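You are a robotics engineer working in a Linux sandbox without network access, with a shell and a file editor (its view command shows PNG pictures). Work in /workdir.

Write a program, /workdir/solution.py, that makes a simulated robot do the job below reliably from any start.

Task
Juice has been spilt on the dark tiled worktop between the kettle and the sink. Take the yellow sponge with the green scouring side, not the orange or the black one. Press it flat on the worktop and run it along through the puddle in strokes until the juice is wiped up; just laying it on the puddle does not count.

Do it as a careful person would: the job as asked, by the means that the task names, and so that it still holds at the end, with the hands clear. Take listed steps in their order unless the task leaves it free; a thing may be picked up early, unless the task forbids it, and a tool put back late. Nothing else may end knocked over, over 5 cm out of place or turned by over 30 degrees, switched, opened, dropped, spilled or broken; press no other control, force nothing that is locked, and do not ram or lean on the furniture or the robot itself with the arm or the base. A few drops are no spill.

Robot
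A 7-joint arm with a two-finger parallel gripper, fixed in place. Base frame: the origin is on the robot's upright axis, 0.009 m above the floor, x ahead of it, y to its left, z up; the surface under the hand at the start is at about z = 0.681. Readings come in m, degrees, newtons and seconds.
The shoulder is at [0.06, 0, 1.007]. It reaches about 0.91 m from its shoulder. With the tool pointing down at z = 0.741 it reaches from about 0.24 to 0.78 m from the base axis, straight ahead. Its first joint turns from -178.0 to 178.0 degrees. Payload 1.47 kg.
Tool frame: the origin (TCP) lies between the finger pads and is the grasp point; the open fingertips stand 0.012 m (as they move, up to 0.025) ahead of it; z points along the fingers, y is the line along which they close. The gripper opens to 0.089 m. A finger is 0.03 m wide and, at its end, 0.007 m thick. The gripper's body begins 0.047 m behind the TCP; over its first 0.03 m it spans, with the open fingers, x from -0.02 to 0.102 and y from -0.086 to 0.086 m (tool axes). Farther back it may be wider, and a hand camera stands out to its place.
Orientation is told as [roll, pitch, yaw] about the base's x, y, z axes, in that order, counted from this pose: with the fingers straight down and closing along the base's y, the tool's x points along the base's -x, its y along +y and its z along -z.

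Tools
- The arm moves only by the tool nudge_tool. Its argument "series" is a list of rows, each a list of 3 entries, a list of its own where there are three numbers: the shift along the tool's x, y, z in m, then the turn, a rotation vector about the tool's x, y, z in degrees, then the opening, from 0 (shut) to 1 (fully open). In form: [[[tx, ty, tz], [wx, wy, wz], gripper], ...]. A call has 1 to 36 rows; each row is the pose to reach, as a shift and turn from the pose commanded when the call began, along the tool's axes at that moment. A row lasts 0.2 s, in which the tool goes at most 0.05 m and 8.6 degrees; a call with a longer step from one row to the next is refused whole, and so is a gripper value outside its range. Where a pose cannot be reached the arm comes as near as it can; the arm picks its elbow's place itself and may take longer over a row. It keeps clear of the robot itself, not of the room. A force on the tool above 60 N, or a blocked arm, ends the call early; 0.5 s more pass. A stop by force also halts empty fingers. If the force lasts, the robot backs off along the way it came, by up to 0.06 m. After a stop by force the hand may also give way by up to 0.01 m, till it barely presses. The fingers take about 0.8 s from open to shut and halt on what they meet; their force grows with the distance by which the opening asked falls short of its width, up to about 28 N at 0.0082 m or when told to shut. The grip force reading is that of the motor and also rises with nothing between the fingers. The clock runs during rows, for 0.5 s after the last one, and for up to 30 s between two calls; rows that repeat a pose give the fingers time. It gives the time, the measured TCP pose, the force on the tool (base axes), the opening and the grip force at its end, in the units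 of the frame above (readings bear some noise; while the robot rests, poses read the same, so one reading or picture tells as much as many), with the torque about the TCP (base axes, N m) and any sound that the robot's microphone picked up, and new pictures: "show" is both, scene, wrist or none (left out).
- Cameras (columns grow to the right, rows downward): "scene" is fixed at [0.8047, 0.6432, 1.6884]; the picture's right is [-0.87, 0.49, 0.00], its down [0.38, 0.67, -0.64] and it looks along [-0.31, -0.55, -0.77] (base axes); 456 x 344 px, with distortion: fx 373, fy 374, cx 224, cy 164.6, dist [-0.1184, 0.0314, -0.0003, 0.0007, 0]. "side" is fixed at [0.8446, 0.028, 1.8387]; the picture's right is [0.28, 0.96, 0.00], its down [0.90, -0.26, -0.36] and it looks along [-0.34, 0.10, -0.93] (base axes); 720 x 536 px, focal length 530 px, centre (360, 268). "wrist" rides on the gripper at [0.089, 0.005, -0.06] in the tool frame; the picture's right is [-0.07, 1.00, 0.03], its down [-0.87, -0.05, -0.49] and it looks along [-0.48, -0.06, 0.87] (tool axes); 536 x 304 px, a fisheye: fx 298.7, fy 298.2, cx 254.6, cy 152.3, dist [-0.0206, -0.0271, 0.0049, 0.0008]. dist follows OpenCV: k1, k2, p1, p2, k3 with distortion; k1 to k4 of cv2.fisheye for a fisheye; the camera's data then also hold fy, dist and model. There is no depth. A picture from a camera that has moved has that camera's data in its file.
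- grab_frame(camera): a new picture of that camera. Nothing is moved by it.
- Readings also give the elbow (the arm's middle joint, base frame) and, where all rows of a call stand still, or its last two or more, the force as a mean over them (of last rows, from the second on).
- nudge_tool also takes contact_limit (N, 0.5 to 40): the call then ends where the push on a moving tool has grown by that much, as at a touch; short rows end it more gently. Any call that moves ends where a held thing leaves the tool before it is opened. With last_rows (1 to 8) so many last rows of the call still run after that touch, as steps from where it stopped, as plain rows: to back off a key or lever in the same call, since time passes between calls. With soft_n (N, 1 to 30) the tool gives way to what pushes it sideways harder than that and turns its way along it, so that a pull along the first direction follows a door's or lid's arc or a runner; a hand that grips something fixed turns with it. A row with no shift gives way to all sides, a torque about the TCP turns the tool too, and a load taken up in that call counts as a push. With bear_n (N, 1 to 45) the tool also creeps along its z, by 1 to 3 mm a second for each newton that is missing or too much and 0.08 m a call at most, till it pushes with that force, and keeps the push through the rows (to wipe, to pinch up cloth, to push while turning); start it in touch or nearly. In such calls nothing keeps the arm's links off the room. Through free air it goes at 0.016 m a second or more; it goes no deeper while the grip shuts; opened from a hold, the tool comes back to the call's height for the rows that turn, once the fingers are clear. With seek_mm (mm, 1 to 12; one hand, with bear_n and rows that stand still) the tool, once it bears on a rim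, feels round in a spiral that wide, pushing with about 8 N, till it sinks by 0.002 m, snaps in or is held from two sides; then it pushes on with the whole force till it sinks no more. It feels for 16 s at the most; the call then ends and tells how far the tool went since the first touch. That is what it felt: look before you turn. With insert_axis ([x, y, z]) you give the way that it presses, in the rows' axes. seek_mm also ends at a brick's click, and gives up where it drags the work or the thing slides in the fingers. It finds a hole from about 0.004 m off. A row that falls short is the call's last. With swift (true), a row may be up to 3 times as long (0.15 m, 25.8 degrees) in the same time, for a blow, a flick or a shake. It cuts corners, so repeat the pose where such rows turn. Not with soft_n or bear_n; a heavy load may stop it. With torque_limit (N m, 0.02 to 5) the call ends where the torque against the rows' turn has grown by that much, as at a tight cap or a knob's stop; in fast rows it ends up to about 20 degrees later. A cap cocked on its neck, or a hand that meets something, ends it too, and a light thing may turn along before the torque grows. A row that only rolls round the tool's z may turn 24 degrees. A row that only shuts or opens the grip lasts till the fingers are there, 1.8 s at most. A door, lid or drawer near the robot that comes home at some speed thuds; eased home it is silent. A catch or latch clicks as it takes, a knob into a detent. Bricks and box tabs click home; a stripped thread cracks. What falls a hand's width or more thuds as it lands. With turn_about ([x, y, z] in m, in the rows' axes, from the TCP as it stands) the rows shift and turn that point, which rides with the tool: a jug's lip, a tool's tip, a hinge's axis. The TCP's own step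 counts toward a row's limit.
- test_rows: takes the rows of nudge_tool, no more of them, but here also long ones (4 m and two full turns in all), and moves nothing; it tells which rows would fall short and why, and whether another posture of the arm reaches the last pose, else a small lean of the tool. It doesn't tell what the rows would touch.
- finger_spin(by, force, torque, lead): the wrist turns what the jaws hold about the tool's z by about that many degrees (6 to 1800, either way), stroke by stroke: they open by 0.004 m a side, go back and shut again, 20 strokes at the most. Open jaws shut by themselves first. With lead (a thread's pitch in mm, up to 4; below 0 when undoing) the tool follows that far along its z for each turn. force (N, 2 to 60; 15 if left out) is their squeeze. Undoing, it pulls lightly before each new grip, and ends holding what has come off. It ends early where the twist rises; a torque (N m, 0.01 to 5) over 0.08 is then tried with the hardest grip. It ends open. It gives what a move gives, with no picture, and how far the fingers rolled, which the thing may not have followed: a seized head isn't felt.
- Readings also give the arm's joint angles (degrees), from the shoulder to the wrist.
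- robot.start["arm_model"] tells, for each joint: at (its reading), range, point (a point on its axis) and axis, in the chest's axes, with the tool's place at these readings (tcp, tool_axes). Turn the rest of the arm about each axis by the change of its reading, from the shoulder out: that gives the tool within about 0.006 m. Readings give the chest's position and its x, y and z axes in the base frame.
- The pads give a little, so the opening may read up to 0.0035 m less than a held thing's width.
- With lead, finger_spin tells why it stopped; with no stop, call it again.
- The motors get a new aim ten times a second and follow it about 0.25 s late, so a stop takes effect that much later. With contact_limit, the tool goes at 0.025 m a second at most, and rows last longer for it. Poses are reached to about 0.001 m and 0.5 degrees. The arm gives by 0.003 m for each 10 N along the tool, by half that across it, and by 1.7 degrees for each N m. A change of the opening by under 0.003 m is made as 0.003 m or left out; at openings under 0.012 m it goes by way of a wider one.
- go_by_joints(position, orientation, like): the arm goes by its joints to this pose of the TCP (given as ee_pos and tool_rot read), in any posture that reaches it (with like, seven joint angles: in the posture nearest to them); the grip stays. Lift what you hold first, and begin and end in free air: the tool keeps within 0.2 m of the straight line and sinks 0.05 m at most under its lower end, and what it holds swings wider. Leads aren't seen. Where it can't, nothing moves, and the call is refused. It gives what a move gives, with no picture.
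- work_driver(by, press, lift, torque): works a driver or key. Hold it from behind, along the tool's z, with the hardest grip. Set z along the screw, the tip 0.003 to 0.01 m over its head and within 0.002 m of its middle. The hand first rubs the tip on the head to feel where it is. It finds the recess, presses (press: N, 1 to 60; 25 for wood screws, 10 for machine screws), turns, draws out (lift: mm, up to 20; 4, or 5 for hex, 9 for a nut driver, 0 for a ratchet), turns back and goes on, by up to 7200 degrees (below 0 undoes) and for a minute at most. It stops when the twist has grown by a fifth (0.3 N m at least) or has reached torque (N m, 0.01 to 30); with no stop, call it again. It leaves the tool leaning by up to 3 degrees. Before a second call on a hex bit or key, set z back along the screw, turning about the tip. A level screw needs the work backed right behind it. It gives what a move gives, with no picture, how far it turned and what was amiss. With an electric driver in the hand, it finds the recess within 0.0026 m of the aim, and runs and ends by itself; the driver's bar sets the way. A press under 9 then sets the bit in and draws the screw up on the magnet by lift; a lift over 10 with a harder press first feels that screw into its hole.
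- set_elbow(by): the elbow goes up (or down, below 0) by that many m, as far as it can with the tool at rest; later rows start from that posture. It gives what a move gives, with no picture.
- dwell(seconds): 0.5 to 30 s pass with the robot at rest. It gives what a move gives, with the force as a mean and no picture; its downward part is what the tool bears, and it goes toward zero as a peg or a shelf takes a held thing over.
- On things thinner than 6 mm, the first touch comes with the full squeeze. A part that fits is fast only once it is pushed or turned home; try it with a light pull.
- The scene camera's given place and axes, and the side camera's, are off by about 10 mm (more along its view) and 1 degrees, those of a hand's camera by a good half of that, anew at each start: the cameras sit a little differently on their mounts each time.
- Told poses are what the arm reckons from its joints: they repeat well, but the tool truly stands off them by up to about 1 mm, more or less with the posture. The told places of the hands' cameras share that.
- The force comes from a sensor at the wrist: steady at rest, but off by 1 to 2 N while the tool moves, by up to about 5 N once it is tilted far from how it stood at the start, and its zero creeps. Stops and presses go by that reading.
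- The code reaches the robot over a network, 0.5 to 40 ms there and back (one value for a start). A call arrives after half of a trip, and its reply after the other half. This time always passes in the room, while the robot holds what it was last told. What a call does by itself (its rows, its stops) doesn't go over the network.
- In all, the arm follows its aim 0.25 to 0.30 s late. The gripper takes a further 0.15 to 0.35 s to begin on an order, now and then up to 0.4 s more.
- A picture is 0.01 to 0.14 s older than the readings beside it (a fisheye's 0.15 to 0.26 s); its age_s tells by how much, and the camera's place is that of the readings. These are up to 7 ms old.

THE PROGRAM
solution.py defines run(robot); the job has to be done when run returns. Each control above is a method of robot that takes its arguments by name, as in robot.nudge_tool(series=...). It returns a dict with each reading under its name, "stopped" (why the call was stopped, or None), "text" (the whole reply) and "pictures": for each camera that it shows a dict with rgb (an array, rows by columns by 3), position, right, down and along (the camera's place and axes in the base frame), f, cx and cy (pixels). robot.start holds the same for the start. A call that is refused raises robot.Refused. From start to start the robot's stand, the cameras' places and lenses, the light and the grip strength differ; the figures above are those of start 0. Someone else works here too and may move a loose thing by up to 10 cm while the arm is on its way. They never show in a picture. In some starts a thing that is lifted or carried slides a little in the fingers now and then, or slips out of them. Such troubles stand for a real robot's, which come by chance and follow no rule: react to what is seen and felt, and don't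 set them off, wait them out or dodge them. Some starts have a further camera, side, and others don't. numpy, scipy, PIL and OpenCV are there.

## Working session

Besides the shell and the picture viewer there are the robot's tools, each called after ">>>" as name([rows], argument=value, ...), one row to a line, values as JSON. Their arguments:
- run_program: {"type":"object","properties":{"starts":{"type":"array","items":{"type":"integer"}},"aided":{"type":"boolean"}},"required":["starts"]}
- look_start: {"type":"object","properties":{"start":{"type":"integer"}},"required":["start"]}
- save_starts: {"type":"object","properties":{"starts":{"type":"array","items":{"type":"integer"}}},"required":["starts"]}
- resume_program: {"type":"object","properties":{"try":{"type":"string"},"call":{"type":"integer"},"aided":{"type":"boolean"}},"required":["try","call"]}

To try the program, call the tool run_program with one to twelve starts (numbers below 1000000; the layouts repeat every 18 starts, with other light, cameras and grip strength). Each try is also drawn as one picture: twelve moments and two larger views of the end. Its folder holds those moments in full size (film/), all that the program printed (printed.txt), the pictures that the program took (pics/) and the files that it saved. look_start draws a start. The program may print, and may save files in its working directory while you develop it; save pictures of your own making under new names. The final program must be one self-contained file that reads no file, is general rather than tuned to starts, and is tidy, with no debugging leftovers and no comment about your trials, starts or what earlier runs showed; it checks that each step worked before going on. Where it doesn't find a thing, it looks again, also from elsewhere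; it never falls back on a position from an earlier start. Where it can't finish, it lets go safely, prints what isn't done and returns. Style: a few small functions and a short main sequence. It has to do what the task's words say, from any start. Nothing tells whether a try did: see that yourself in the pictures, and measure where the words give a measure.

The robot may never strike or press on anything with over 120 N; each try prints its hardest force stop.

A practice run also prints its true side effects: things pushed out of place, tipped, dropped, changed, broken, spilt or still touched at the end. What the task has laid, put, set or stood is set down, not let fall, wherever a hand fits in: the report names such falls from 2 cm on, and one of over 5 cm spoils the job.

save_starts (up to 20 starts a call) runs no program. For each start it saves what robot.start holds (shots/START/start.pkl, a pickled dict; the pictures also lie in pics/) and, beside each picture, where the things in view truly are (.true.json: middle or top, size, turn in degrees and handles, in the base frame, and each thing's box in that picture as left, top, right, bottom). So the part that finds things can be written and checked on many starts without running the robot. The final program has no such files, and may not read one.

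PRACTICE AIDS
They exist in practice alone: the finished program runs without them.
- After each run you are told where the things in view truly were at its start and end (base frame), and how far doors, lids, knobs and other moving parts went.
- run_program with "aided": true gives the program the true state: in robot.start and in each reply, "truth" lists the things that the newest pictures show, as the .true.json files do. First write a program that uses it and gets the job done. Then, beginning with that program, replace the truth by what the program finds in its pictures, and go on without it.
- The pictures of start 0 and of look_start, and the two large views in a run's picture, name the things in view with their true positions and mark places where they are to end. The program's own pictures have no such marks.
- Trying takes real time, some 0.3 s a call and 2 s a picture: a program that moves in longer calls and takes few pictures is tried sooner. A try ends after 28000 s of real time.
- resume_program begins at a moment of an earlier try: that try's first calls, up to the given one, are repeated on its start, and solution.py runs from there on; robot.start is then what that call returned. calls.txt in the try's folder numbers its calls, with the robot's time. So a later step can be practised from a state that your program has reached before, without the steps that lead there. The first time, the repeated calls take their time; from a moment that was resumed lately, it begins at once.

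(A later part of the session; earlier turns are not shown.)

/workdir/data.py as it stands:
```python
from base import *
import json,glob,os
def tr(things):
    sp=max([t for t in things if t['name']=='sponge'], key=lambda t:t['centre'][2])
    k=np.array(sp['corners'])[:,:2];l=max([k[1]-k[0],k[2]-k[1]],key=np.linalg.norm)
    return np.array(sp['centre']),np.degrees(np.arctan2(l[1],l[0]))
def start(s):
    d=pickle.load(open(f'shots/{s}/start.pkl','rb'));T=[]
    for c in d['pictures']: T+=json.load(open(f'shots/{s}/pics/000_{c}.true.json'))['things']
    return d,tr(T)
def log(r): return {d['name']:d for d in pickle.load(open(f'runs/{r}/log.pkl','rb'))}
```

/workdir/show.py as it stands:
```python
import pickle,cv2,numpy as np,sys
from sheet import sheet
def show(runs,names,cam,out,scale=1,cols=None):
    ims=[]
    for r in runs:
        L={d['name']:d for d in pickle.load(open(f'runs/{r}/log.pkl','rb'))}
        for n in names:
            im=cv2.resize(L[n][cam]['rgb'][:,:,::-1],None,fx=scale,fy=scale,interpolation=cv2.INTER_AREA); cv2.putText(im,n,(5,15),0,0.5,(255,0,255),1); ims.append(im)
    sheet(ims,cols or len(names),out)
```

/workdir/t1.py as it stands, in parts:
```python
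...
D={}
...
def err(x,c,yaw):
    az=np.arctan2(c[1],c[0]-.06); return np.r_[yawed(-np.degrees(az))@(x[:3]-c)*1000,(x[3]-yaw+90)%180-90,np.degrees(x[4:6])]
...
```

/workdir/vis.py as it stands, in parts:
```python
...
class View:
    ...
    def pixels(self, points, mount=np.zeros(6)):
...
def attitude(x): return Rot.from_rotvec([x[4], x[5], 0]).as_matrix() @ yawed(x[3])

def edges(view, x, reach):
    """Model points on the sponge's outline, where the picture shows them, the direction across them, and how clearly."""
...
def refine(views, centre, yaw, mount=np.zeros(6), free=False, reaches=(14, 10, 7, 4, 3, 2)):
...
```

```bash
cd /workdir && cat exp1.py | sed -n '28,200p'; cat sheet.py; cat t2.py; cat topview.py; cat shots/0/pics/000_scene.true.json | head -c 3000; ls runs/007_start0 runs/007_start0/*/ | head -60
```

```text
    d = (np.asarray(pts, float) - cam["position"]) @ np.array([cam["right"], cam["down"], cam["along"]]).T
    x, y, z = d[..., 0], d[..., 1], d[..., 2]
    k = cam.get("dist", np.zeros(5))
    if cam.get("model") == "fisheye":
        r = np.hypot(x, y) + 1e-12; t = np.arctan2(r, z)
        s = t * (1 + k[0]*t**2 + k[1]*t**4 + k[2]*t**6 + k[3]*t**8) / r
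        u, v = x*s, y*s
    else:
        x, y = x/z, y/z; r2 = x*x+y*y
        s = 1 + k[0]*r2 + k[1]*r2**2 + k[4]*r2**3
        u, v = x*s + 2*k[2]*x*y + k[3]*(r2+2*x*x), y*s + k[2]*(r2+2*y*y) + 2*k[3]*x*y
    return np.stack([u*cam["f"] + cam["cx"], v*cam.get("fy", cam["f"]) + cam["cy"]], -1)
UP=np.array([0,0,1.0])
def stretch(p,R):
    d=p-0.247*R[:,2]-SHOULDER; a=d@R[:,2]
    return np.hypot(a,np.sqrt(max(d@d-a*a,0))-0.076)
def bearing(p): return np.degrees(np.arctan2(p[1]-SHOULDER[1],p[0]-SHOULDER[0]))
def head(az): return np.array([np.cos(np.radians(az)),np.sin(np.radians(az)),0])
def plan(c,yaw,mintilt=20):
    az=bearing(c); psi=(yaw-az+90)%180-90; sg=np.sign(psi); best=None
    for mu in np.arange(0,min(abs(psi),32)+.1,2):
        for rho in range(0,18,2):
            for th in range(mintilt,62,2):
                R=frame(az+psi-sg*mu,th,-sg*rho)
                low=0.015*abs(R[2,0])+0.037*abs(R[2,1])
                depth=0.022+0.006*min(rho/10,1)
                tip=c+UP*(0.016-depth+low)
                p=tip-0.021*R[:,2]
                lean=abs(R[:,2]@head(az+90))
                cost=(mu/10)**2+(rho/6)**2+((th-20)/20)**2+(lean/0.1)**2
                if stretch(p+0.025*UP,R)<0.644 and (best is None or cost<best[0]): best=(cost,p,R,(psi,mu,rho,th,lean))
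    return best
def truth(r):
    sp=max([t for t in r['truth'] if t['name']=='sponge'], key=lambda t:t['centre'][2])
    k=np.array(sp['corners'])[:,:2];l=max([k[1]-k[0],k[2]-k[1]],key=np.linalg.norm)
    return np.array(sp['centre']),np.degrees(np.arctan2(l[1],l[0])),sp
def puddle(cam,z):
    a,b=np.meshgrid(np.arange(0,0.9,0.003),np.arange(-0.8,0.8,0.003));P=np.dstack([a,b,0*a+z])
    uv=project(cam,P).astype(np.float32); im=cv2.remap(cam['rgb'],uv[...,0],uv[...,1],cv2.INTER_LINEAR)
    h,s,v=cv2.split(cv2.cvtColor(im,cv2.COLOR_RGB2HSV))
    g=im.astype(float); m=((g[...,0]-g[...,2]>20)&(g[...,1]>0.55*g[...,0])&(g[...,1]>g[...,2]+3)&(v>110)).astype(np.uint8); m=cv2.morphologyEx(m,cv2.MORPH_CLOSE,np.ones((3,3)));m=cv2.morphologyEx(m,cv2.MORPH_OPEN,np.ones((11,11)))
    n,lab,st,_=cv2.connectedComponentsWithStats(m); k=1+np.argmax(st[1:,4]); return P[lab==k]
def run(robot):
    a = Arm(robot); log=[]; out=open('out.txt','w')
    def P(*x): print(*x,file=out,flush=True)
    def snap(n,cams=('wrist',)):
        d={'name':n,'p':a.p,'R':a.R}
        for k in cams:
            r=robot.grab_frame(camera=k); d[k]=r['pictures'][k]; d['truth_'+k]=r.get('truth')
        log.append(d); pickle.dump(log,open('log.pkl','wb'))
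        try: t=truth(r)[2]
        except Exception: t=None
        P(n,a.last['clock'],a.p,np.round(a.last['joint angles']).astype(int),'F',a.last['wrist_force'],'o',a.last['opening'],a.last['gripper_force'],(a.last['stopped'] or '')[:50],'SHORT' if 'short' in a.last['text'] else '',t and (t['centre'],round(t['top_z']-t['centre'][2],3),round(truth(r)[1])))
        return r
    c,yaw,_=truth(robot.start); az=bearing(c); u=head(az); z0=c[2]-0.048
    pud=puddle(robot.start['pictures']['scene'],z0); pc=pud.mean(0)
    a.move(a.p+[0,0,1.22-a.p[2]])
    a.joints(SHOULDER*[1,1,0]+u*0.55+[0,0,1.18], frame(az,35), [az,0,0,100,0,50,0])
    a.last=robot.set_elbow(by=0.1)
    def view(n,spin,tilt,dist,roll=0):
        R=frame(az,tilt,roll)@Rot.from_euler('z',spin,degrees=True).as_matrix(); p=c-R[:,2]*dist; a.move(p,R); return snap(n)
    view('v0',0,42,0.22); view('v1',-75,42,0.13,-15); view('v2',75,33,0.13); r=view('v3',0,35,0.12)
    c,yaw,_=truth(r)
    _,p,R,info=plan(c,yaw); P(np.round(info,2))
    a.move(p+0.045*UP-0.015*u,R); snap('pre')
    a.move(p+0.025*UP,R); a.move(p,R,step=0.01,contact_limit=4); snap('down',('wrist','scene'))
    for g in (0.055,0.05,0.045,0.04):
        a.move(a.p,grip=g/0.089); snap('shut',('scene',))
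    a.move(a.p+0.025*UP,step=0.01); snap('lift',('wrist','scene'))
    R=a.R
    rad=np.linalg.norm((p-SHOULDER)[:2]); paz=bearing(pc); prad=np.linalg.norm((pc-SHOULDER)[:2])
    def rz(d): return Rot.from_euler('z',d,degrees=True).as_matrix()
    R=rz(-info[0]+np.sign(info[0])*info[1])@R
    a.move(SHOULDER*[1,1,0]+u*(rad-0.04)+UP*(p[2]+0.03),R); snap('turn',('wrist','scene'))
    for b in np.linspace(az,paz-14,3)[1:]:
        a.move(SHOULDER*[1,1,0]+head(b)*(rad-0.04)+UP*(p[2]+0.03),rz(b-az)@R)
    a.move(SHOULDER*[1,1,0]+head(b)*(prad+0.08)+UP*(p[2]+0.0)); snap('over',('wrist','scene'))
    a.move(a.p-UP*0.06,step=0.005,contact_limit=2.5); snap('touch',('wrist','scene'))
    a.move(a.p,grip=1.0); a.move(a.p+0.04*UP); r=snap('free',('scene','wrist'))
    c,yaw,_=truth(r); az=bearing(c)
    view('w0',0,30,0.12)
    R=frame(paz,28); a.move(pc-0.15*R[:,2],R); snap('pud',('scene','wrist'))
    r=view('w1',0,30,0.12)
    c,yaw,_=truth(r)
    _,p,R,info=plan(c,yaw); P(np.round(info,2))
    a.move(p+0.035*UP,R); snap('pre2'); f0=np.array(a.last['wrist_force'])
    a.move(p,R,step=0.01,contact_limit=4)
    for g in (0.05,0.04,0.035):
        a.move(a.p,grip=g/0.089); snap('shut2',('scene','wrist'))
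    for k in range(8):
        a.move(a.p-UP*0.002); P(a.p,np.array(a.last['wrist_force'])-f0)
        if a.last['wrist_force'][2]-f0[2]>8: break
    snap('press',('scene','wrist')); u=head(paz); l=head(paz+90); home=a.p
    for k,(x,y) in enumerate([(0.09,-0.04),(-0.07,-0.04),(-0.07,0),(0.06,0),(0.06,0.04),(-0.07,0.04)]):
        q=pc+x*u+y*l; q[2]=a.p[2]
        a.move(q,frame(paz,info[3]),step=0.02); snap('s%d'%k,('scene','wrist'))
    a.move(home,step=0.02); a.move(a.p+0.004*UP); a.move(a.p,grip=1.0); a.move(a.p+0.05*UP)
    R=frame(paz,28); a.move(pc-0.15*R[:,2],R); snap('end',('scene','wrist'))
import pickle,json,sys,cv2,numpy as np
def sheet(ims,cols,name):
    h=max(i.shape[0] for i in ims);w=max(i.shape[1] for i in ims)
    rows=(len(ims)+cols-1)//cols
    o=np.zeros((rows*h,cols*w,3),np.uint8)
    for k,i in enumerate(ims):
        o[k//cols*h:k//cols*h+i.shape[0],k%cols*w:k%cols*w+i.shape[1]]=i
    cv2.imwrite(name,o)
if __name__=='__main__':
  for cam in ['scene','side']:
    ims=[]
    for s in range(18):
        d=pickle.load(open(f'shots/{s}/start.pkl','rb'))
        if cam in d['pictures']:
            im=d['pictures'][cam]['rgb'][:,:,::-1].copy()
            cv2.putText(im,str(s),(5,20),0,0.7,(255,0,255),2)
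            ims.append(im)
    if cam=='scene':
        sheet(ims[:9],3,'v_scene_a.png');sheet(ims[9:],3,'v_scene_b.png')
    else:
        for k in range(3): sheet(ims[6*k:6*k+6],3,f'v_side_{k}.png')
  for s in range(18):
    d=pickle.load(open(f'shots/{s}/start.pkl','rb'))
    t=json.load(open(f'shots/{s}/pics/000_scene.true.json'))
    print(s,d['ee_pos'],d['tool_rot'],[ (c,np.round(p['position'],2).tolist(),p['rgb'].shape[:2],round(p['f'])) for c,p in d['pictures'].items() if c!='wrist'])
    for th in t['things']: print('    ',{k:v for k,v in th.items() if k in('name','centre','corners','top_z','now','size','turn','pivot')})
from data import *
from vis import *
from sheet import sheet
ims=[]
for r,ns in [('006_start4',['v0','v1','v3']),('006_start0',['v1','v2','w0'])]:
    L=log(r); row=[];row2=[]
    for n in ns:
        c,yaw=tr(L[n]['truth_wrist']); v=View(L[n]['wrist']); y,x=v.pixels(c).astype(int); R=100
        f=lambda im:cv2.resize(cv2.copyMakeBorder(im,R,R,R,R,0)[y+15:y+2*R-15,x+15:x+2*R-15],(510,510),interpolation=cv2.INTER_CUBIC)
        row.append(f(v.cam['rgb'][:,:,::-1])); row2.append(f((np.dstack([0*v.green,v.green,v.yellow])*255).astype(np.uint8)))
    ims+=row+(row2 if r.endswith('4') else [])
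sheet(ims,3,'v1.png')
from base import *
import json
from sheet import sheet
ims=[]
for s in range(18):
    d=pickle.load(open(f'shots/{s}/start.pkl','rb'))
    sp=max([x for x in json.load(open(f'shots/{s}/pics/000_scene.true.json'))['things'] if x['name']=='sponge'],key=lambda x:x['centre'][2])
    c=np.array(sp['centre']);u=(c-SHOULDER)*[1,1,0];u/=np.linalg.norm(u);l=np.array([-u[1],u[0],0])
    a,b=np.meshgrid(np.arange(0.72,-0.3,-0.0034),np.arange(1.0,0.0,-0.0034))
    P=SHOULDER*[1,1,0]+a[...,None]*l+b[...,None]*u+[0,0,c[2]-0.048]
    cam=d['pictures']['scene'];uv=project(cam,P).astype(np.float32)
    im=cv2.remap(cam['rgb'][:,:,::-1].copy(),uv[...,0],uv[...,1],cv2.INTER_LINEAR)
    o=(int(.72/.0034),int(1/.0034))
    for r in (0.5,0.65,0.8): cv2.circle(im,o,int(r/.0034),(255,255,0),1)
    cv2.putText(im,str(s),(5,20),0,0.7,(255,0,255),2)
    ims.append(im)
sheet(ims,6,'v1.png')
{"time_s": 0.0, "things": [{"name": "sponge", "centre": [0.834, 0.006, 0.928], "corners": [[0.843, -0.047, 0.941], [0.88, 0.034, 0.916], [0.826, 0.059, 0.916], [0.789, -0.023, 0.941]], "top_z": 0.944, "box": [75, 166, 106, 205]}, {"name": "tap spout", "centre": [0.759, -0.158, 1.138], "handles": [[0.725, -0.152, 1.141]], "moves": "turns", "axis": [0.0, 0.0, 1.0], "pivot": [0.853, -0.175, 1.081], "now": -14.0, "shut_open": [0.0, 60.0], "box": [30, 54, 150, 105]}]}runs/007_start0:
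calls.txt
film
film.png
log.pkl
out.txt
pics
printed.txt
solution.py

runs/007_start0/film/:
00_0s.png
01_11s.png
02_17s.png
03_29s.png
04_37s.png
05_40s.png
06_42s.png
07_45s.png
08_49s.png
09_53s.png
10_58s.png
11_66s.png

runs/007_start0/pics/:
000_scene.json
000_scene.png
000_side.json
000_side.png
000_wrist.json
000_wrist.png
007_wrist.json
007_wrist.png
011_wrist.json
011_wrist.png
014_wrist.json
014_wrist.png
018_wrist.json
018_wrist.png
021_wrist.json
021_wrist.png
025_wrist.json
025_wrist.png
028_wrist.json
028_wrist.png
032_wrist.json
032_wrist.png
035_wrist.json
035_wrist.png
039_wrist.json
039_wrist.png
040_scene.json
040_scene.png
042_wrist.json
042_wrist.png
043_scene.json
043_scene.png
046_wrist.json
046_wrist.png
047_scene.json
```

View /workdir/start0/pics/000_side.png

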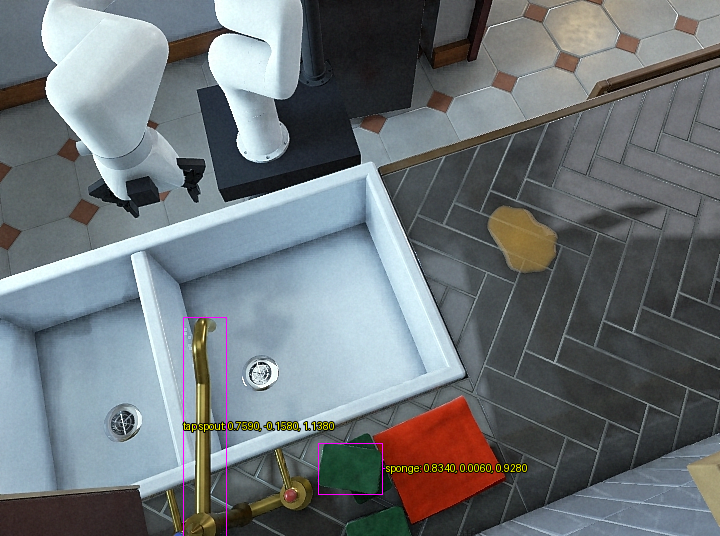

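View /workdir/start0/pics/000_scene.png

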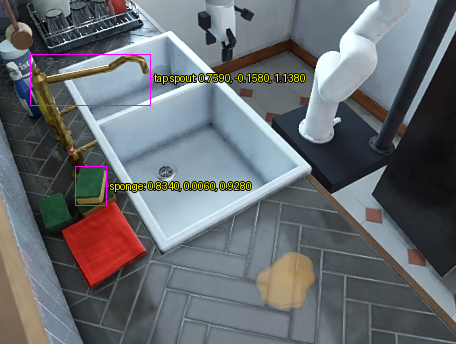

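```bash
cd /workdir && python -c "
from show import show
show(['007_start0','007_start3','007_start16'],['v0','v4','v2'],'wrist','v1.png',1)
show(['007_start0','007_start3','007_start16'],['v3','pud','w1'],'wrist','v2.png',1)
"; cat runs/007_start0/out.txt
```

```text
v0 8.2 [0.6865 0.0053 1.0917] [ -1   2   2 113   0  23   0] F [0.8, -0.6, -0.1] o 0.0889 0.0   ([0.834, 0.006, 0.928], 0.016, 65)
v1 12.0 [0.7462 0.0307 1.021 ] [  2  18   1 103 -38  22 -46] F [0.6, -0.3, 0.0] o 0.0889 0.0   ([0.834, 0.006, 0.928], 0.016, 65)
v4 14.6 [0.7732 0.0648 1.0133] [ 19  32  -7  79 -44  52  -4] F [0.2, -0.2, -0.2] o 0.0889 0.1   ([0.834, 0.006, 0.928], 0.016, 65)
v5 18.1 [0.774  0.0652 1.013 ] [ 26  33 -17  79 -38  50  64] F [0.4, 0.1, 0.1] o 0.0889 0.0   ([0.834, 0.006, 0.928], 0.016, 65)
v2 21.3 [0.7632 0.0056 1.0373] [ 6 22 -7 90  4 35 73] F [0.8, -0.4, 0.0] o 0.0889 0.1   ([0.834, 0.006, 0.928], 0.016, 65)
v6 24.9 [0.731  0.0057 1.0485] [-3 22  5 82 -2 54  1] F [0.6, 0.1, -0.2] o 0.0889 0.0   ([0.834, 0.006, 0.928], 0.016, 65)
v7 27.3 [0.7355 0.0051 0.9843] [ -3  17   3 114  -4   4   3] F [0.9, -0.4, -0.2] o 0.0889 0.2   ([0.834, 0.006, 0.928], 0.016, 65)
v3 29.4 [0.7648 0.0055 1.026 ] [-3 22  4 93 -3 30  2] F [0.6, -0.2, -0.2] o 0.0889 0.0   ([0.834, 0.006, 0.928], 0.016, 65)
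[65.01, 14.0, 12.0, 14.0, 0.06]
pre 32.5 [0.8157 0.005  0.986 ] [ -7  50  14  46  -8  66 -50] F [0.5, 0.1, 0.1] o 0.0889 0.1   ([0.834, 0.006, 0.928], 0.016, 65)
down 36.8 [0.8309 0.005  0.9391] [ -6  57  13  42  -8  64 -51] F [0.1, -0.3, 0.2] o 0.0889 0.0   ([0.834, 0.006, 0.928], 0.016, 65)
caged 39.9 [0.8271 0.0054 0.9425] [-1 50  3 54 -3 55  1] F [0.2, -0.3, 0.5] o 0.0663 2.2   ([0.831, 0.006, 0.928], 0.023, 20)
shut 42.3 [0.8257 0.0061 0.9449] [-1 51  3 52 -3 58  1] F [0.2, -0.7, 1.5] o 0.0445 8.2   ([0.831, 0.006, 0.927], 0.022, 7)
lift 43.9 [0.8257 0.0068 0.9792] [-1 52  3 44 -3 64  1] F [0.3, 0.0, -0.1] o 0.0445 7.6   ([0.832, 0.006, 0.958], 0.025, 6)
turn 44.8 [0.786  0.0054 0.9759] [-2 38  3 69 -3 54  2] F [0.9, -0.4, 0.4] o 0.0441 7.3   ([0.792, 0.005, 0.955], 0.026, 8)
over 48.8 [0.676  0.3403 0.9459] [20 34 12 80 -9 47  5] F [0.4, -0.1, 0.1] o 0.0441 7.1   ([0.681, 0.342, 0.923], 0.026, 37)
touch 50.9 [0.6772 0.3404 0.9225] [20 36 11 82 -9 44  6] F [1.1, 0.0, 1.3] o 0.0445 7.1 stopped in row 7: the force on the tool changed by  ([0.682, 0.343, 0.902], 0.023, 37)
free 53.3 [0.6764 0.34   0.9631] [20 34 12 78 -9 50  5] F [0.3, -0.2, -0.3] o 0.0889 0.0   ([0.675, 0.344, 0.897], 0.016, 56)
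w0 55.5 [0.6228 0.314  0.9997] [ 17  14  13 106  -6  30   4] F [0.5, -0.3, -0.1] o 0.0889 0.1   ([0.675, 0.344, 0.897], 0.016, 56)
pud 58.3 [0.465  0.3758 1.0127] [ 21  -4  21 124   3  31  -2] F [0.5, -0.4, 0.0] o 0.0889 0.0   ([0.675, 0.344, 0.897], 0.016, 56)
w1 61.4 [0.6231 0.3143 1.001 ] [ 13  14  17 106  -7  31 -55] F [0.7, -0.3, 0.0] o 0.0889 0.0   ([0.675, 0.344, 0.897], 0.016, 56)
w2 66.1 [0.6226 0.3154 1.0003] [ 29  14   0 106  -1  30  60] F [0.7, -0.4, 0.1] o 0.0889 0.0   ([0.675, 0.344, 0.897], 0.016, 56)
```

View /workdir/v1.png

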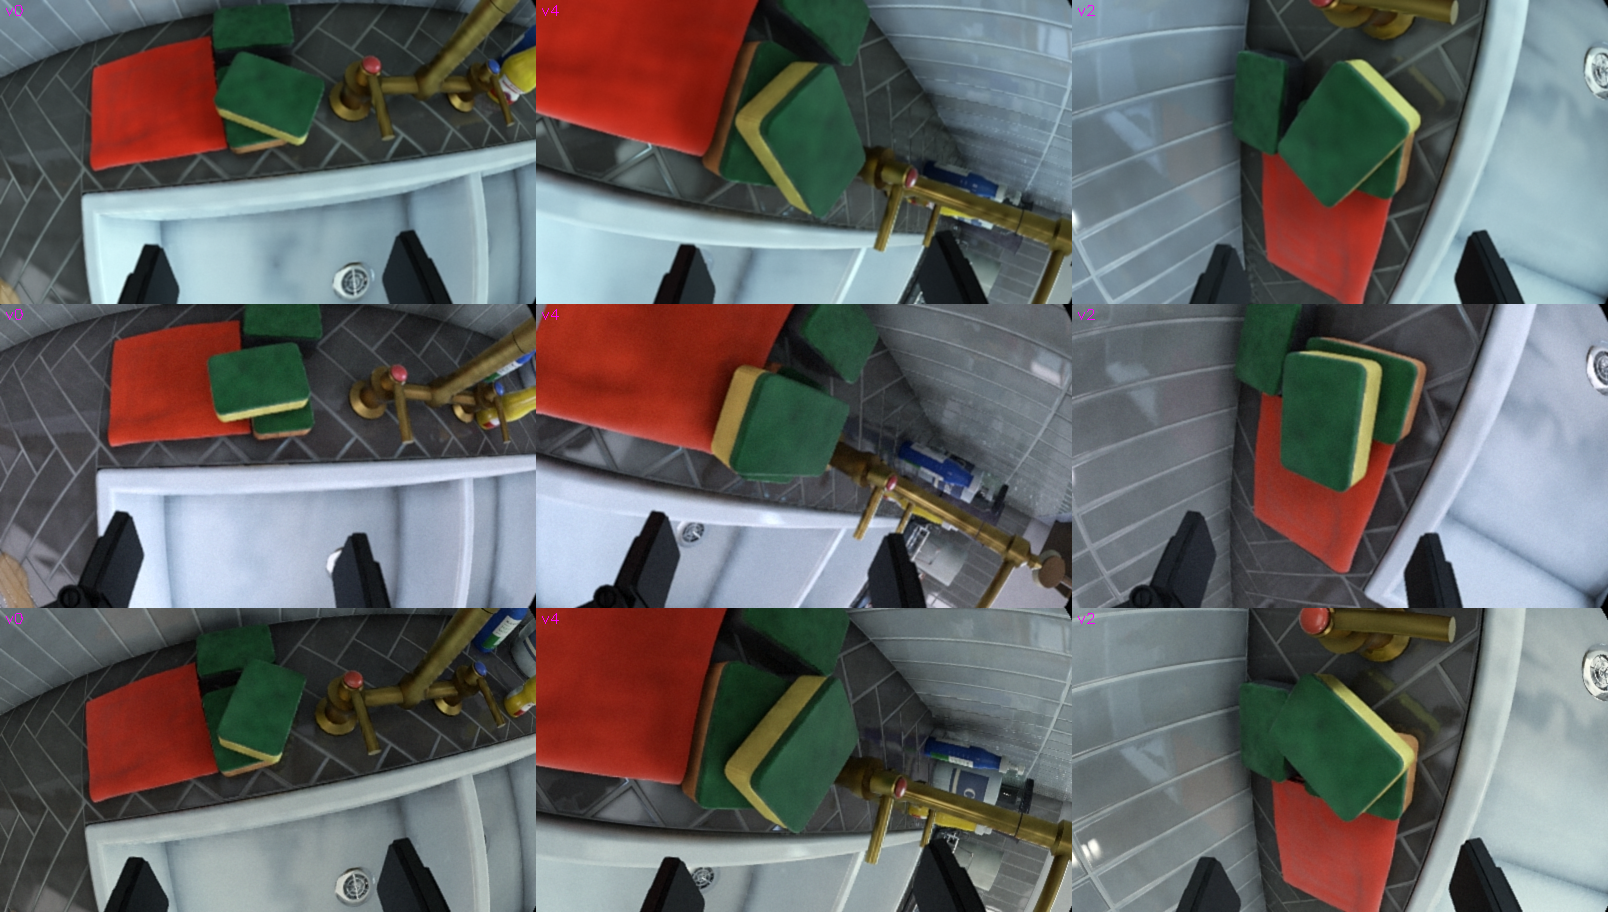

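View /workdir/v2.png

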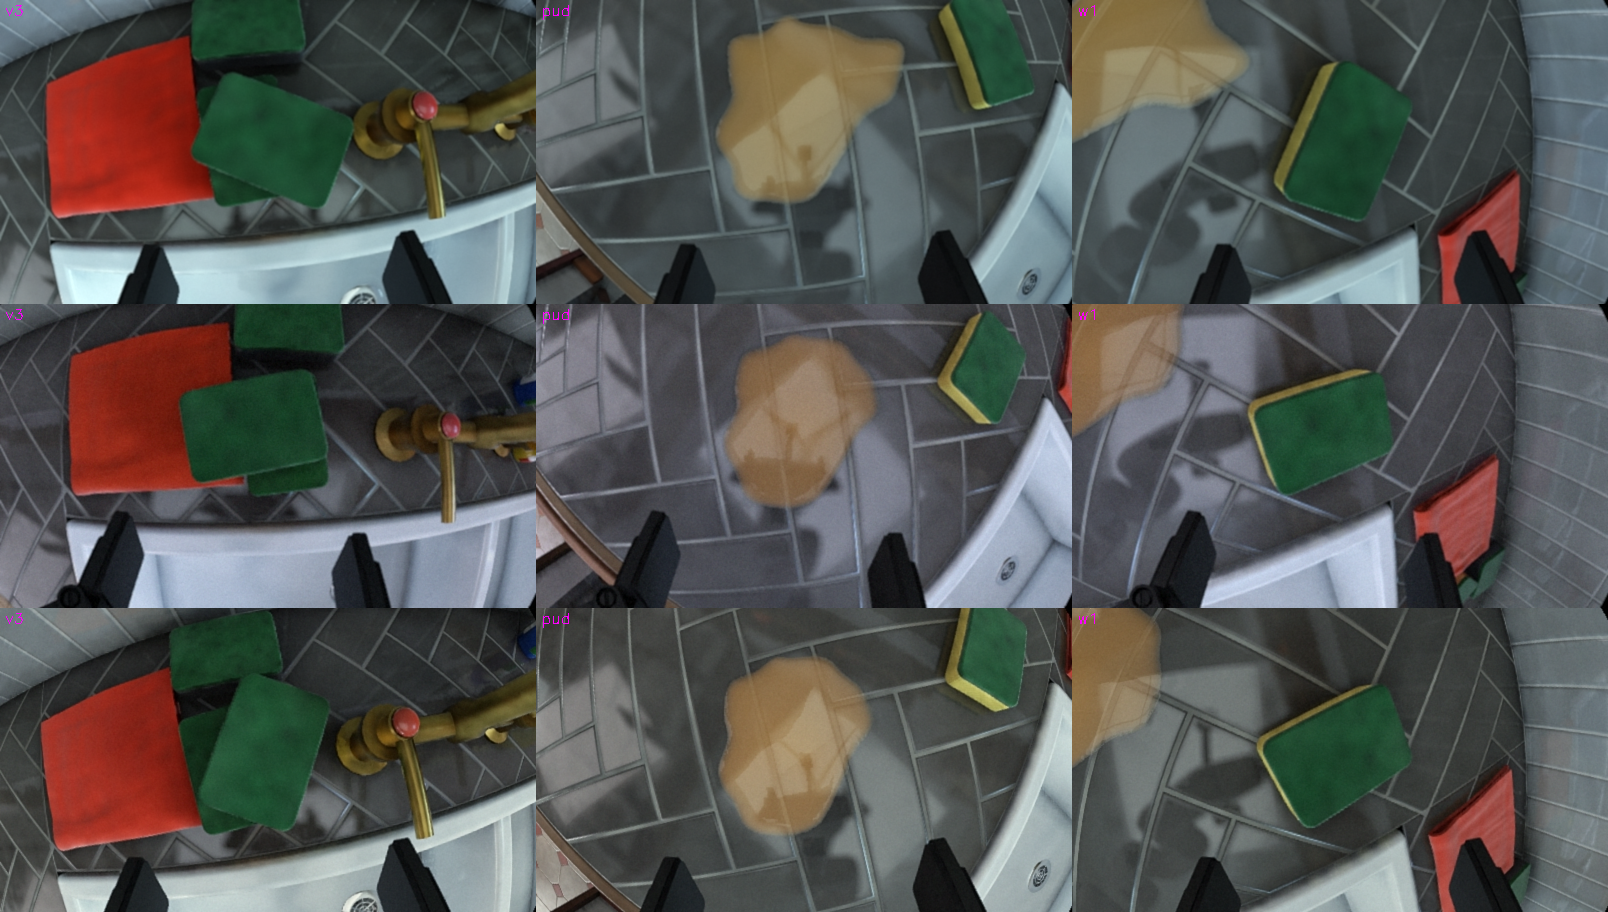

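```bash
cd /workdir && cat > t3.py <<'EOF'
from t1 import *
names=['v0','v1','v2','v3','v4','v5','v6','v7']
# joint fit of model constants
F={}
for r in runs:
    L,V=D[r]; c,yaw=tr(L['v0']['truth_wrist'])
    x=refine([V[n] for n in names],c,yaw,free=True); F[r]=(x,c,yaw,[edges(V[n],x,3) for n in names])
def adj(local,g):
    z=local[:,2]; cls=np.where(z>0.012,0,np.where(z>0,1,2)); o=local.copy()
    end=abs(abs(local[:,0])-0.045)<1e-6
    o[:,0]+=np.where(end,np.sign(local[:,0])*g[cls*3],0); o[:,1]+=np.where(~end,np.sign(local[:,1])*g[cls*3+1],0); o[:,2]+=g[cls*3+2]
    return o
def mis(p):
    g=p[:9]; out=[]
    for i,r in enumerate(runs):
        y=p[9+12*i:21+12*i]; x,c,yaw,found=F[r]; V=D[r][1]; t=attitude(y)
        out+=[((V[n].pixels(y[:3]+adj(lo,g)@t.T,y[6:])-px)*ac).sum(0)*w for n,(lo,px,ac,w) in zip(names,found)]
        out+=[(y[:3]-c)/0.001, y[6:9]/0.008, y[9:]/0.01]
    return np.concatenate(out)
p=np.r_[np.zeros(9),np.concatenate([F[r][0] for r in runs])]
print(np.median(abs(mis(p))))
s=least_squares(mis,p,loss='cauchy',f_scale=1,x_scale='jac',max_nfev=30);print(np.median(abs(mis(s.x))))
print(s.x[:9].reshape(3,3)*1000)
for i,r in enumerate(runs):
    y=s.x[9+12*i:21+12*i]; print(r,err(y,*F[r][1:3]),y[6:9]*1000,np.degrees(y[9:]))
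EOF
python t3.py
```

```text
0.49999999999999123
0.18784329554816934
[[ 2.   2.1 -0.1]
 [ 2.   1.9 -0.1]
 [ 2.5  2.5  1.4]]
007_start3 [-0.5 -1.1 -0.4 -0.5 -0.7  1.2] [ 4.7 -5.2 -4. ] [-0.1  0.9 -0. ]
007_start6 [ 0.8 -0.9  0.2  0.  -0.4 -0. ] [-1.9  3.   3.2] [ 0.3 -0.4  0.3]
007_start0 [ 0.5 -0.3  0.3  0.  -0.3 -0.2] [-8.1 -1.4 -2. ] [-0.2 -0.7 -0. ]
007_start16 [ 0.4  0.  -0.1 -0.1  4.1 -3.1] [ 2.2 -0.   8. ] [-0.1 -0.3  0.4]
007_start7 [ 0.2  0.2 -0.5 -0.4 -0.3 -0.1] [ 1.1  1.4 14.3] [ 0.  -0.4 -0.3]
007_start15 [ 0.6  0.3  0.5 -0.3 -0.7  0.6] [4.  2.5 8.4] [ 0.1 -0.4 -0.7]
```

```bash
cd /workdir && python - <<'EOF'
import pickle,numpy as np
for s in range(36):
    d=pickle.load(open(f'shots/{s}/start.pkl','rb'))
    p=np.array(d['ee_pos'])
    print(s,d['chest position'],'r %.2f z %.2f'%(np.hypot(p[0]-.06,p[1]),p[2]),'az %.0f'%np.degrees(np.arctan2(p[1],p[0]-.06)),d['tool_rot'],[(c,p['rgb'].shape[1],round(p['f']),p.get('model','')) for c,p in d['pictures'].items()])
print(d.keys()); print(d['arm_model'])
EOF
cat runs/006_start4/out.txt | cut -c1-200 | tail -25
```

```text
0 [0.0001, 0.0, 1.007] r 0.35 z 1.08 az -29 [0.0, 0.0, 0.0] [('scene', 456, 373, 'radial'), ('wrist', 536, 299, 'fisheye'), ('side', 720, 530, '')]
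1 [0.0001, -0.0001, 1.007] r 0.44 z 1.07 az -47 [0.0, 0.0, 0.1] [('scene', 456, 428, 'radial'), ('wrist', 536, 300, 'fisheye'), ('side', 720, 612, '')]
2 [-0.0, 0.0002, 1.007] r 0.38 z 1.14 az -70 [0.0, 0.0, 0.0] [('scene', 456, 427, 'radial'), ('wrist', 536, 295, 'fisheye'), ('side', 720, 540, '')]
3 [0.0002, 0.0001, 1.007] r 0.33 z 1.16 az 5 [-0.1, 0.0, 0.0] [('scene', 456, 412, 'radial'), ('wrist', 536, 291, 'fisheye'), ('side', 720, 518, '')]
4 [-0.0, -0.0, 1.007] r 0.42 z 1.12 az -71 [0.0, 0.0, 0.0] [('scene', 456, 395, 'radial'), ('wrist', 536, 287, 'fisheye'), ('side', 720, 497, '')]
5 [-0.0001, 0.0002, 1.0071] r 0.39 z 1.08 az -35 [0.0, 0.0, 0.0] [('scene', 456, 401, 'radial'), ('wrist', 536, 305, 'fisheye'), ('side', 720, 736, '')]
6 [0.0, 0.0001, 1.0069] r 0.39 z 1.10 az -8 [0.0, -0.1, 0.0] [('scene', 456, 391, 'radial'), ('wrist', 536, 302, 'fisheye'), ('side', 720, 485, '')]
7 [-0.0001, 0.0002, 1.0069] r 0.39 z 1.14 az -49 [0.1, 0.0, 0.0] [('scene', 456, 373, 'radial'), ('wrist', 536, 304, 'fisheye'), ('side', 720, 736, '')]
8 [-0.0001, 0.0001, 1.0072] r 0.38 z 1.17 az -73 [-0.1, 0.0, 0.0] [('scene', 456, 364, 'radial'), ('wrist', 536, 293, 'fisheye'), ('side', 720, 534, '')]
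9 [0.0002, -0.0001, 1.0069] r 0.36 z 1.10 az -74 [0.0, 0.0, 0.0] [('scene', 456, 384, 'radial'), ('wrist', 536, 283, 'fisheye'), ('side', 720, 681, '')]
10 [0.0, 0.0001, 1.0072] r 0.35 z 1.15 az -54 [0.0, -0.1, -0.1] [('scene', 456, 358, 'radial'), ('wrist', 536, 300, 'fisheye'), ('side', 720, 656, '')]
11 [0.0, 0.0001, 1.0069] r 0.51 z 1.09 az -84 [0.0, 0.0, 0.0] [('scene', 456, 419, 'radial'), ('wrist', 536, 308, 'fisheye'), ('side', 720, 552, '')]
12 [0.0001, -0.0002, 1.0071] r 0.37 z 1.14 az 2 [0.0, 0.0, 0.0] [('scene', 456, 423, 'radial'), ('wrist', 536, 290, 'fisheye'), ('side', 720, 626, '')]
13 [-0.0001, 0.0, 1.0071] r 0.33 z 1.11 az -15 [0.0, 0.0, 0.0] [('scene', 456, 369, 'radial'), ('wrist', 536, 295, 'fisheye'), ('side', 720, 611, '')]
14 [0.0, -0.0001, 1.007] r 0.48 z 1.10 az -53 [0.0, 0.0, 0.1] [('scene', 456, 376, 'radial'), ('wrist', 536, 308, 'fisheye'), ('side', 720, 588, '')]
15 [0.0, -0.0, 1.007] r 0.38 z 1.16 az -77 [0.0, 0.0, 0.1] [('scene', 456, 400, 'radial'), ('wrist', 536, 301, 'fisheye'), ('side', 720, 570, '')]
16 [0.0001, 0.0001, 1.0069] r 0.36 z 1.14 az -17 [0.0, 0.0, 0.0] [('scene', 456, 409, 'radial'), ('wrist', 536, 281, 'fisheye'), ('side', 720, 522, '')]
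17 [-0.0001, 0.0, 1.0068] r 0.26 z 1.16 az -18 [0.0, 0.0, 0.0] [('scene', 456, 427, 'radial'), ('wrist', 536, 282, 'fisheye'), ('side', 720, 579, '')]
18 [0.0001, 0.0001, 1.007] r 0.39 z 1.08 az 69 [0.0, -0.1, 0.1] [('scene', 456, 361, 'radial'), ('wrist', 536, 275, 'fisheye'), ('side', 720, 495, '')]
19 [-0.0, -0.0001, 1.0069] r 0.40 z 1.08 az -87 [0.0, 0.0, 0.1] [('scene', 456, 417, 'radial'), ('wrist', 536, 304, 'fisheye'), ('side', 720, 489, '')]
20 [0.0001, -0.0002, 1.007] r 0.30 z 1.10 az 9 [0.0, 0.0, 0.0] [('scene', 456, 344, 'radial'), ('wrist', 536, 281, 'fisheye'), ('side', 720, 673, '')]
21 [-0.0, 0.0001, 1.0068] r 0.39 z 1.10 az -92 [0.0, 0.0, 0.1] [('scene', 456, 409, 'radial'), ('wrist', 536, 278, 'fisheye'), ('side', 720, 634, '')]
22 [0.0001, -0.0001, 1.007] r 0.48 z 1.07 az -63 [0.0, 0.0, 0.0] [('scene', 456, 372, 'radial'), ('wrist', 536, 310, 'fisheye'), ('side', 720, 472, '')]
23 [-0.0, 0.0, 1.007] r 0.45 z 1.14 az -37 [0.0, -0.1, -0.1] [('scene', 456, 386, 'radial'), ('wrist', 536, 281, 'fisheye'), ('side', 720, 715, '')]
24 [0.0001, -0.0001, 1.0069] r 0.33 z 1.12 az 11 [-0.1, -0.1, 0.0] [('scene', 456, 419, 'radial'), ('wrist', 536, 297, 'fisheye'), ('side', 720, 620, '')]
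25 [0.0001, 0.0001, 1.007] r 0.41 z 1.10 az 36 [0.0, 0.0, 0.0] [('scene', 456, 427, 'radial'), ('wrist', 536, 292, 'fisheye'), ('side', 720, 579, '')]
26 [0.0001, 0.0001, 1.007] r 0.41 z 1.11 az -60 [0.1, 0.0, -0.1] [('scene', 456, 417, 'radial'), ('wrist', 536, 307, 'fisheye'), ('side', 720, 508, '')]
27 [-0.0002, -0.0001, 1.0069] r 0.48 z 1.10 az -33 [0.0, 0.0, 0.0] [('scene', 456, 410, 'radial'), ('wrist', 536, 281, 'fisheye'), ('side', 720, 608, '')]
28 [0.0, 0.0001, 1.0069] r 0.40 z 1.09 az -1 [0.0, 0.0, 0.0] [('scene', 456, 423, 'radial'), ('wrist', 536, 278, 'fisheye'), ('side', 720, 644, '')]
29 [-0.0001, 0.0, 1.0069] r 0.49 z 1.10 az -58 [0.0, 0.0, 0.0] [('scene', 456, 356, 'radial'), ('wrist', 536, 299, 'fisheye'), ('side', 720, 657, '')]
30 [0.0, -0.0001, 1.0069] r 0.49 z 1.10 az -66 [0.0, 0.0, 0.0] [('scene', 456, 421, 'radial'), ('wrist', 536, 282, 'fisheye'), ('side', 720, 736, '')]
31 [-0.0001, -0.0001, 1.007] r 0.35 z 1.11 az -50 [-0.2, -0.1, 0.1] [('scene', 456, 436, 'radial'), ('wrist', 536, 287, 'fisheye'), ('side', 720, 677, '')]
32 [-0.0, -0.0, 1.007] r 0.33 z 1.17 az 15 [0.0, 0.0, 0.1] [('scene', 456, 436, 'radial'), ('wrist', 536, 294, 'fisheye'), ('side', 720, 557, '')]
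33 [0.0001, 0.0001, 1.007] r 0.31 z 1.14 az 4 [0.1, 0.0, 0.0] [('scene', 456, 427, 'radial'), ('wrist', 536, 304, 'fisheye'), ('side', 720, 492, '')]
34 [0.0001, -0.0001, 1.007] r 0.33 z 1.14 az -5 [0.0, -0.1, 0.1] [('scene', 456, 436, 'radial'), ('wrist', 536, 306, 'fisheye'), ('side', 720, 515, '')]
35 [0.0001, -0.0001, 1.0071] r 0.33 z 1.07 az 16 [0.0, 0.0, 0.0] [('scene', 456, 366, 'radial'), ('wrist', 536, 299, 'fisheye'), ('side', 720, 698, '')]
dict_keys(['stopped', 'text', 'clock', 'ee_pos', 'tool_rot', 'wrist_force', 'torque', 'opening', 'gripper_force', 'joint angles', 'elbow', 'chest position', 'chest axes', 'pictures', 'arm_model'])
{'at': [68.06, -38.08, -36.55, 124.87, -21.58, 87.53, -141.23], 'range': [[-175.0, 175.0], [-116.0, 118.0], [-175.0, 175.0], [-3.0, 181.0], [-175.0, 175.0], [-95.0, 178.0], [-175.0, 175.0]], 'point': [[0.06, 0.0, 0.0], [0.06, 0.0, 0.0], [-0.0075, -0.1676, 0.2306], [0.0339, -0.1485, 0.2567], [0.3209, 0.0456, 0.3138], [0.3209, 0.0456, 0.3138], [0.3801, 0.0932, 0.2167]], 'axis': [[0.0, 0.0, 1.0], [-0.9276, 0.3736, 0.0], [-0.2304, -0.5721, 0.7872], [-0.5701, 0.7349, 0.3672], [0.7788, 0.6258, -0.0435], [-0.6264, 0.7795, -0.0002], [-0.0001, -0.0004, -1.0]], 'slides': [False, False, False, False, False, False, False], 'tcp': [0.3801, 0.0931, 0.067], 'tool_axes': [[-1.0, -0.0003, 0.0001], [-0.0003, 1.0, -0.0004], [-0.0001, -0.0004, -1.0]]}
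shut 28.1 [ 0.4666 -0.7157  0.9504] [-60  58  -1  46   0  44   5] F [0.3, 0.1, 4.2] o 0.0428 7.6   ([0.473, -0.726, 0.928], 0.017, 114)
lift 29.2 [ 0.4671 -0.7153  0.9722] [-60  58  -1  41   0  49   5] F [0.7, -0.3, 0.8] o 0.0421 6.3   ([0.473, -0.726, 0.947], 0.02, 114)
turn 30.2 [ 0.448  -0.6811  0.9799] [-62  43   1  65   2  39  -1] F [0.5, -0.1, 0.4] o 0.0421 6.2   ([0.455, -0.691, 0.955], 0.019, 118)
over 35.0 [ 0.5973 -0.3807  0.9492] [-44  19   9 109  -3  19   2] F [1.2, -0.2, 0.8] o 0.0421 5.9   ([0.608, -0.387, 0.924], 0.019, -36)
touch 37.1 [ 0.598  -0.381   0.9235] [-43  22   8 110  -4  16   3] F [0.6, 0.0, 2.3] o 0.0423 5.8 stopped in row 8: the force on the tool changed by  ([0.609, -0.387, 0.899], 0.019, -36)
free 39.4 [ 0.5973 -0.3809  0.9623] [-44  18   9 108  -2  22   2] F [0.8, 0.0, 0.7] o 0.0888 0.1   ([0.606, -0.386, 0.898], 0.016, -37)
w0 40.5 [ 0.5568 -0.3511  1.0026] [-44   7   9 115  -2  28   1] F [1.0, 0.0, 1.1] o 0.0888 0.1   ([0.606, -0.386, 0.898], 0.016, -37)
pud 42.2 [ 0.5342 -0.1847  1.0138] [-36 -12  14 132   5  32  -4] F [0.5, -0.3, 1.1] o 0.0888 0.0   ([0.606, -0.386, 0.898], 0.016, -37)
w1 43.8 [ 0.5565 -0.3513  1.0011] [-41   7   6 115  -1  29   1] F [0.8, -0.4, 1.0] o 0.0888 0.0   ([0.606, -0.386, 0.898], 0.016, -37)
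[-2.e+00  0.e+00  0.e+00  2.e+01  1.e-02]
pre2 45.6 [ 0.6    -0.3819  0.9527] [-42  24   8  95  -6  41   6] F [0.4, -0.2, 0.7] o 0.0888 0.0   ([0.606, -0.386, 0.898], 0.016, -37)
shut2 49.5 [ 0.6011 -0.3815  0.9185] [-41  26   7  97  -7  37   7] F [0.1, 0.1, 3.3] o 0.0524 5.4   ([0.607, -0.386, 0.898], 0.016, -37)
shut2 51.5 [ 0.601  -0.3815  0.9198] [-41  26   7  97  -6  37   6] F [0.0, 0.2, 4.7] o 0.0428 7.7   ([0.608, -0.386, 0.898], 0.016, -37)
shut2 53.3 [ 0.6011 -0.3814  0.9203] [-41  26   7  97  -6  37   6] F [-0.3, 0.6, 5.8] o 0.038 8.9   ([0.608, -0.387, 0.898], 0.016, -37)
[ 0.6015 -0.3815  0.9196] [-1.2  0.9  5.6]
[ 0.6013 -0.3818  0.9188] [-0.5  0.5  7.1]
[ 0.6018 -0.3818  0.9174] [-1.3  0.7  8.4]
press 55.6 [ 0.6018 -0.3818  0.9174] [-41  27   7  97  -7  36   7] F [-0.9, 0.5, 9.1] o 0.0384 10.1   ([0.608, -0.387, 0.897], 0.017, -38)
s0 57.6 [ 0.6669 -0.2841  0.9176] [-35  28  12  94  -7  38   1] F [-1.3, -2.3, 7.9] o 0.0384 8.8   ([0.674, -0.289, 0.898], 0.017, -23)
s1 59.9 [ 0.522  -0.2216  0.9178] [-40   0  14 133   5  27  -8] F [3.4, -1.1, 7.7] o 0.0384 9.1   ([0.532, -0.225, 0.898], 0.017, -22)
s2 60.9 [ 0.5308 -0.1868  0.9177] [-38  -1  16 134   1  27  -1] F [0.3, -3.3, 7.7] o 0.0384 9.0   ([0.539, -0.191, 0.898], 0.017, -22)
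s3 62.9 [ 0.6555 -0.2293  0.9164] [-36  23  16 103 -11  36   7] F [-3.2, 1.1, 9.0] o 0.0384 10.0   ([0.662, -0.232, 0.897], 0.018, -22)
s4 63.9 [ 0.669  -0.1984  0.9172] [-32  23  16 103 -13  35  12] F [-0.8, -3.4, 8.2] o 0.0384 9.5   ([0.677, -0.203, 0.898], 0.017, -23)
s5 65.8 [ 0.5507 -0.1465  0.9179] [-34   0  18 133  -3  27   8] F [2.9, -1.6, 7.5] o 0.0384 9.1   ([0.561, -0.15, 0.898], 0.017, -22)
end 74.8 [ 0.5337 -0.1845  1.013 ] [-41 -12  19 133   8  31  -5] F [0.2, 0.0, 0.5] o 0.0888 0.0   ([0.608, -0.379, 0.898], 0.016, -20)
```

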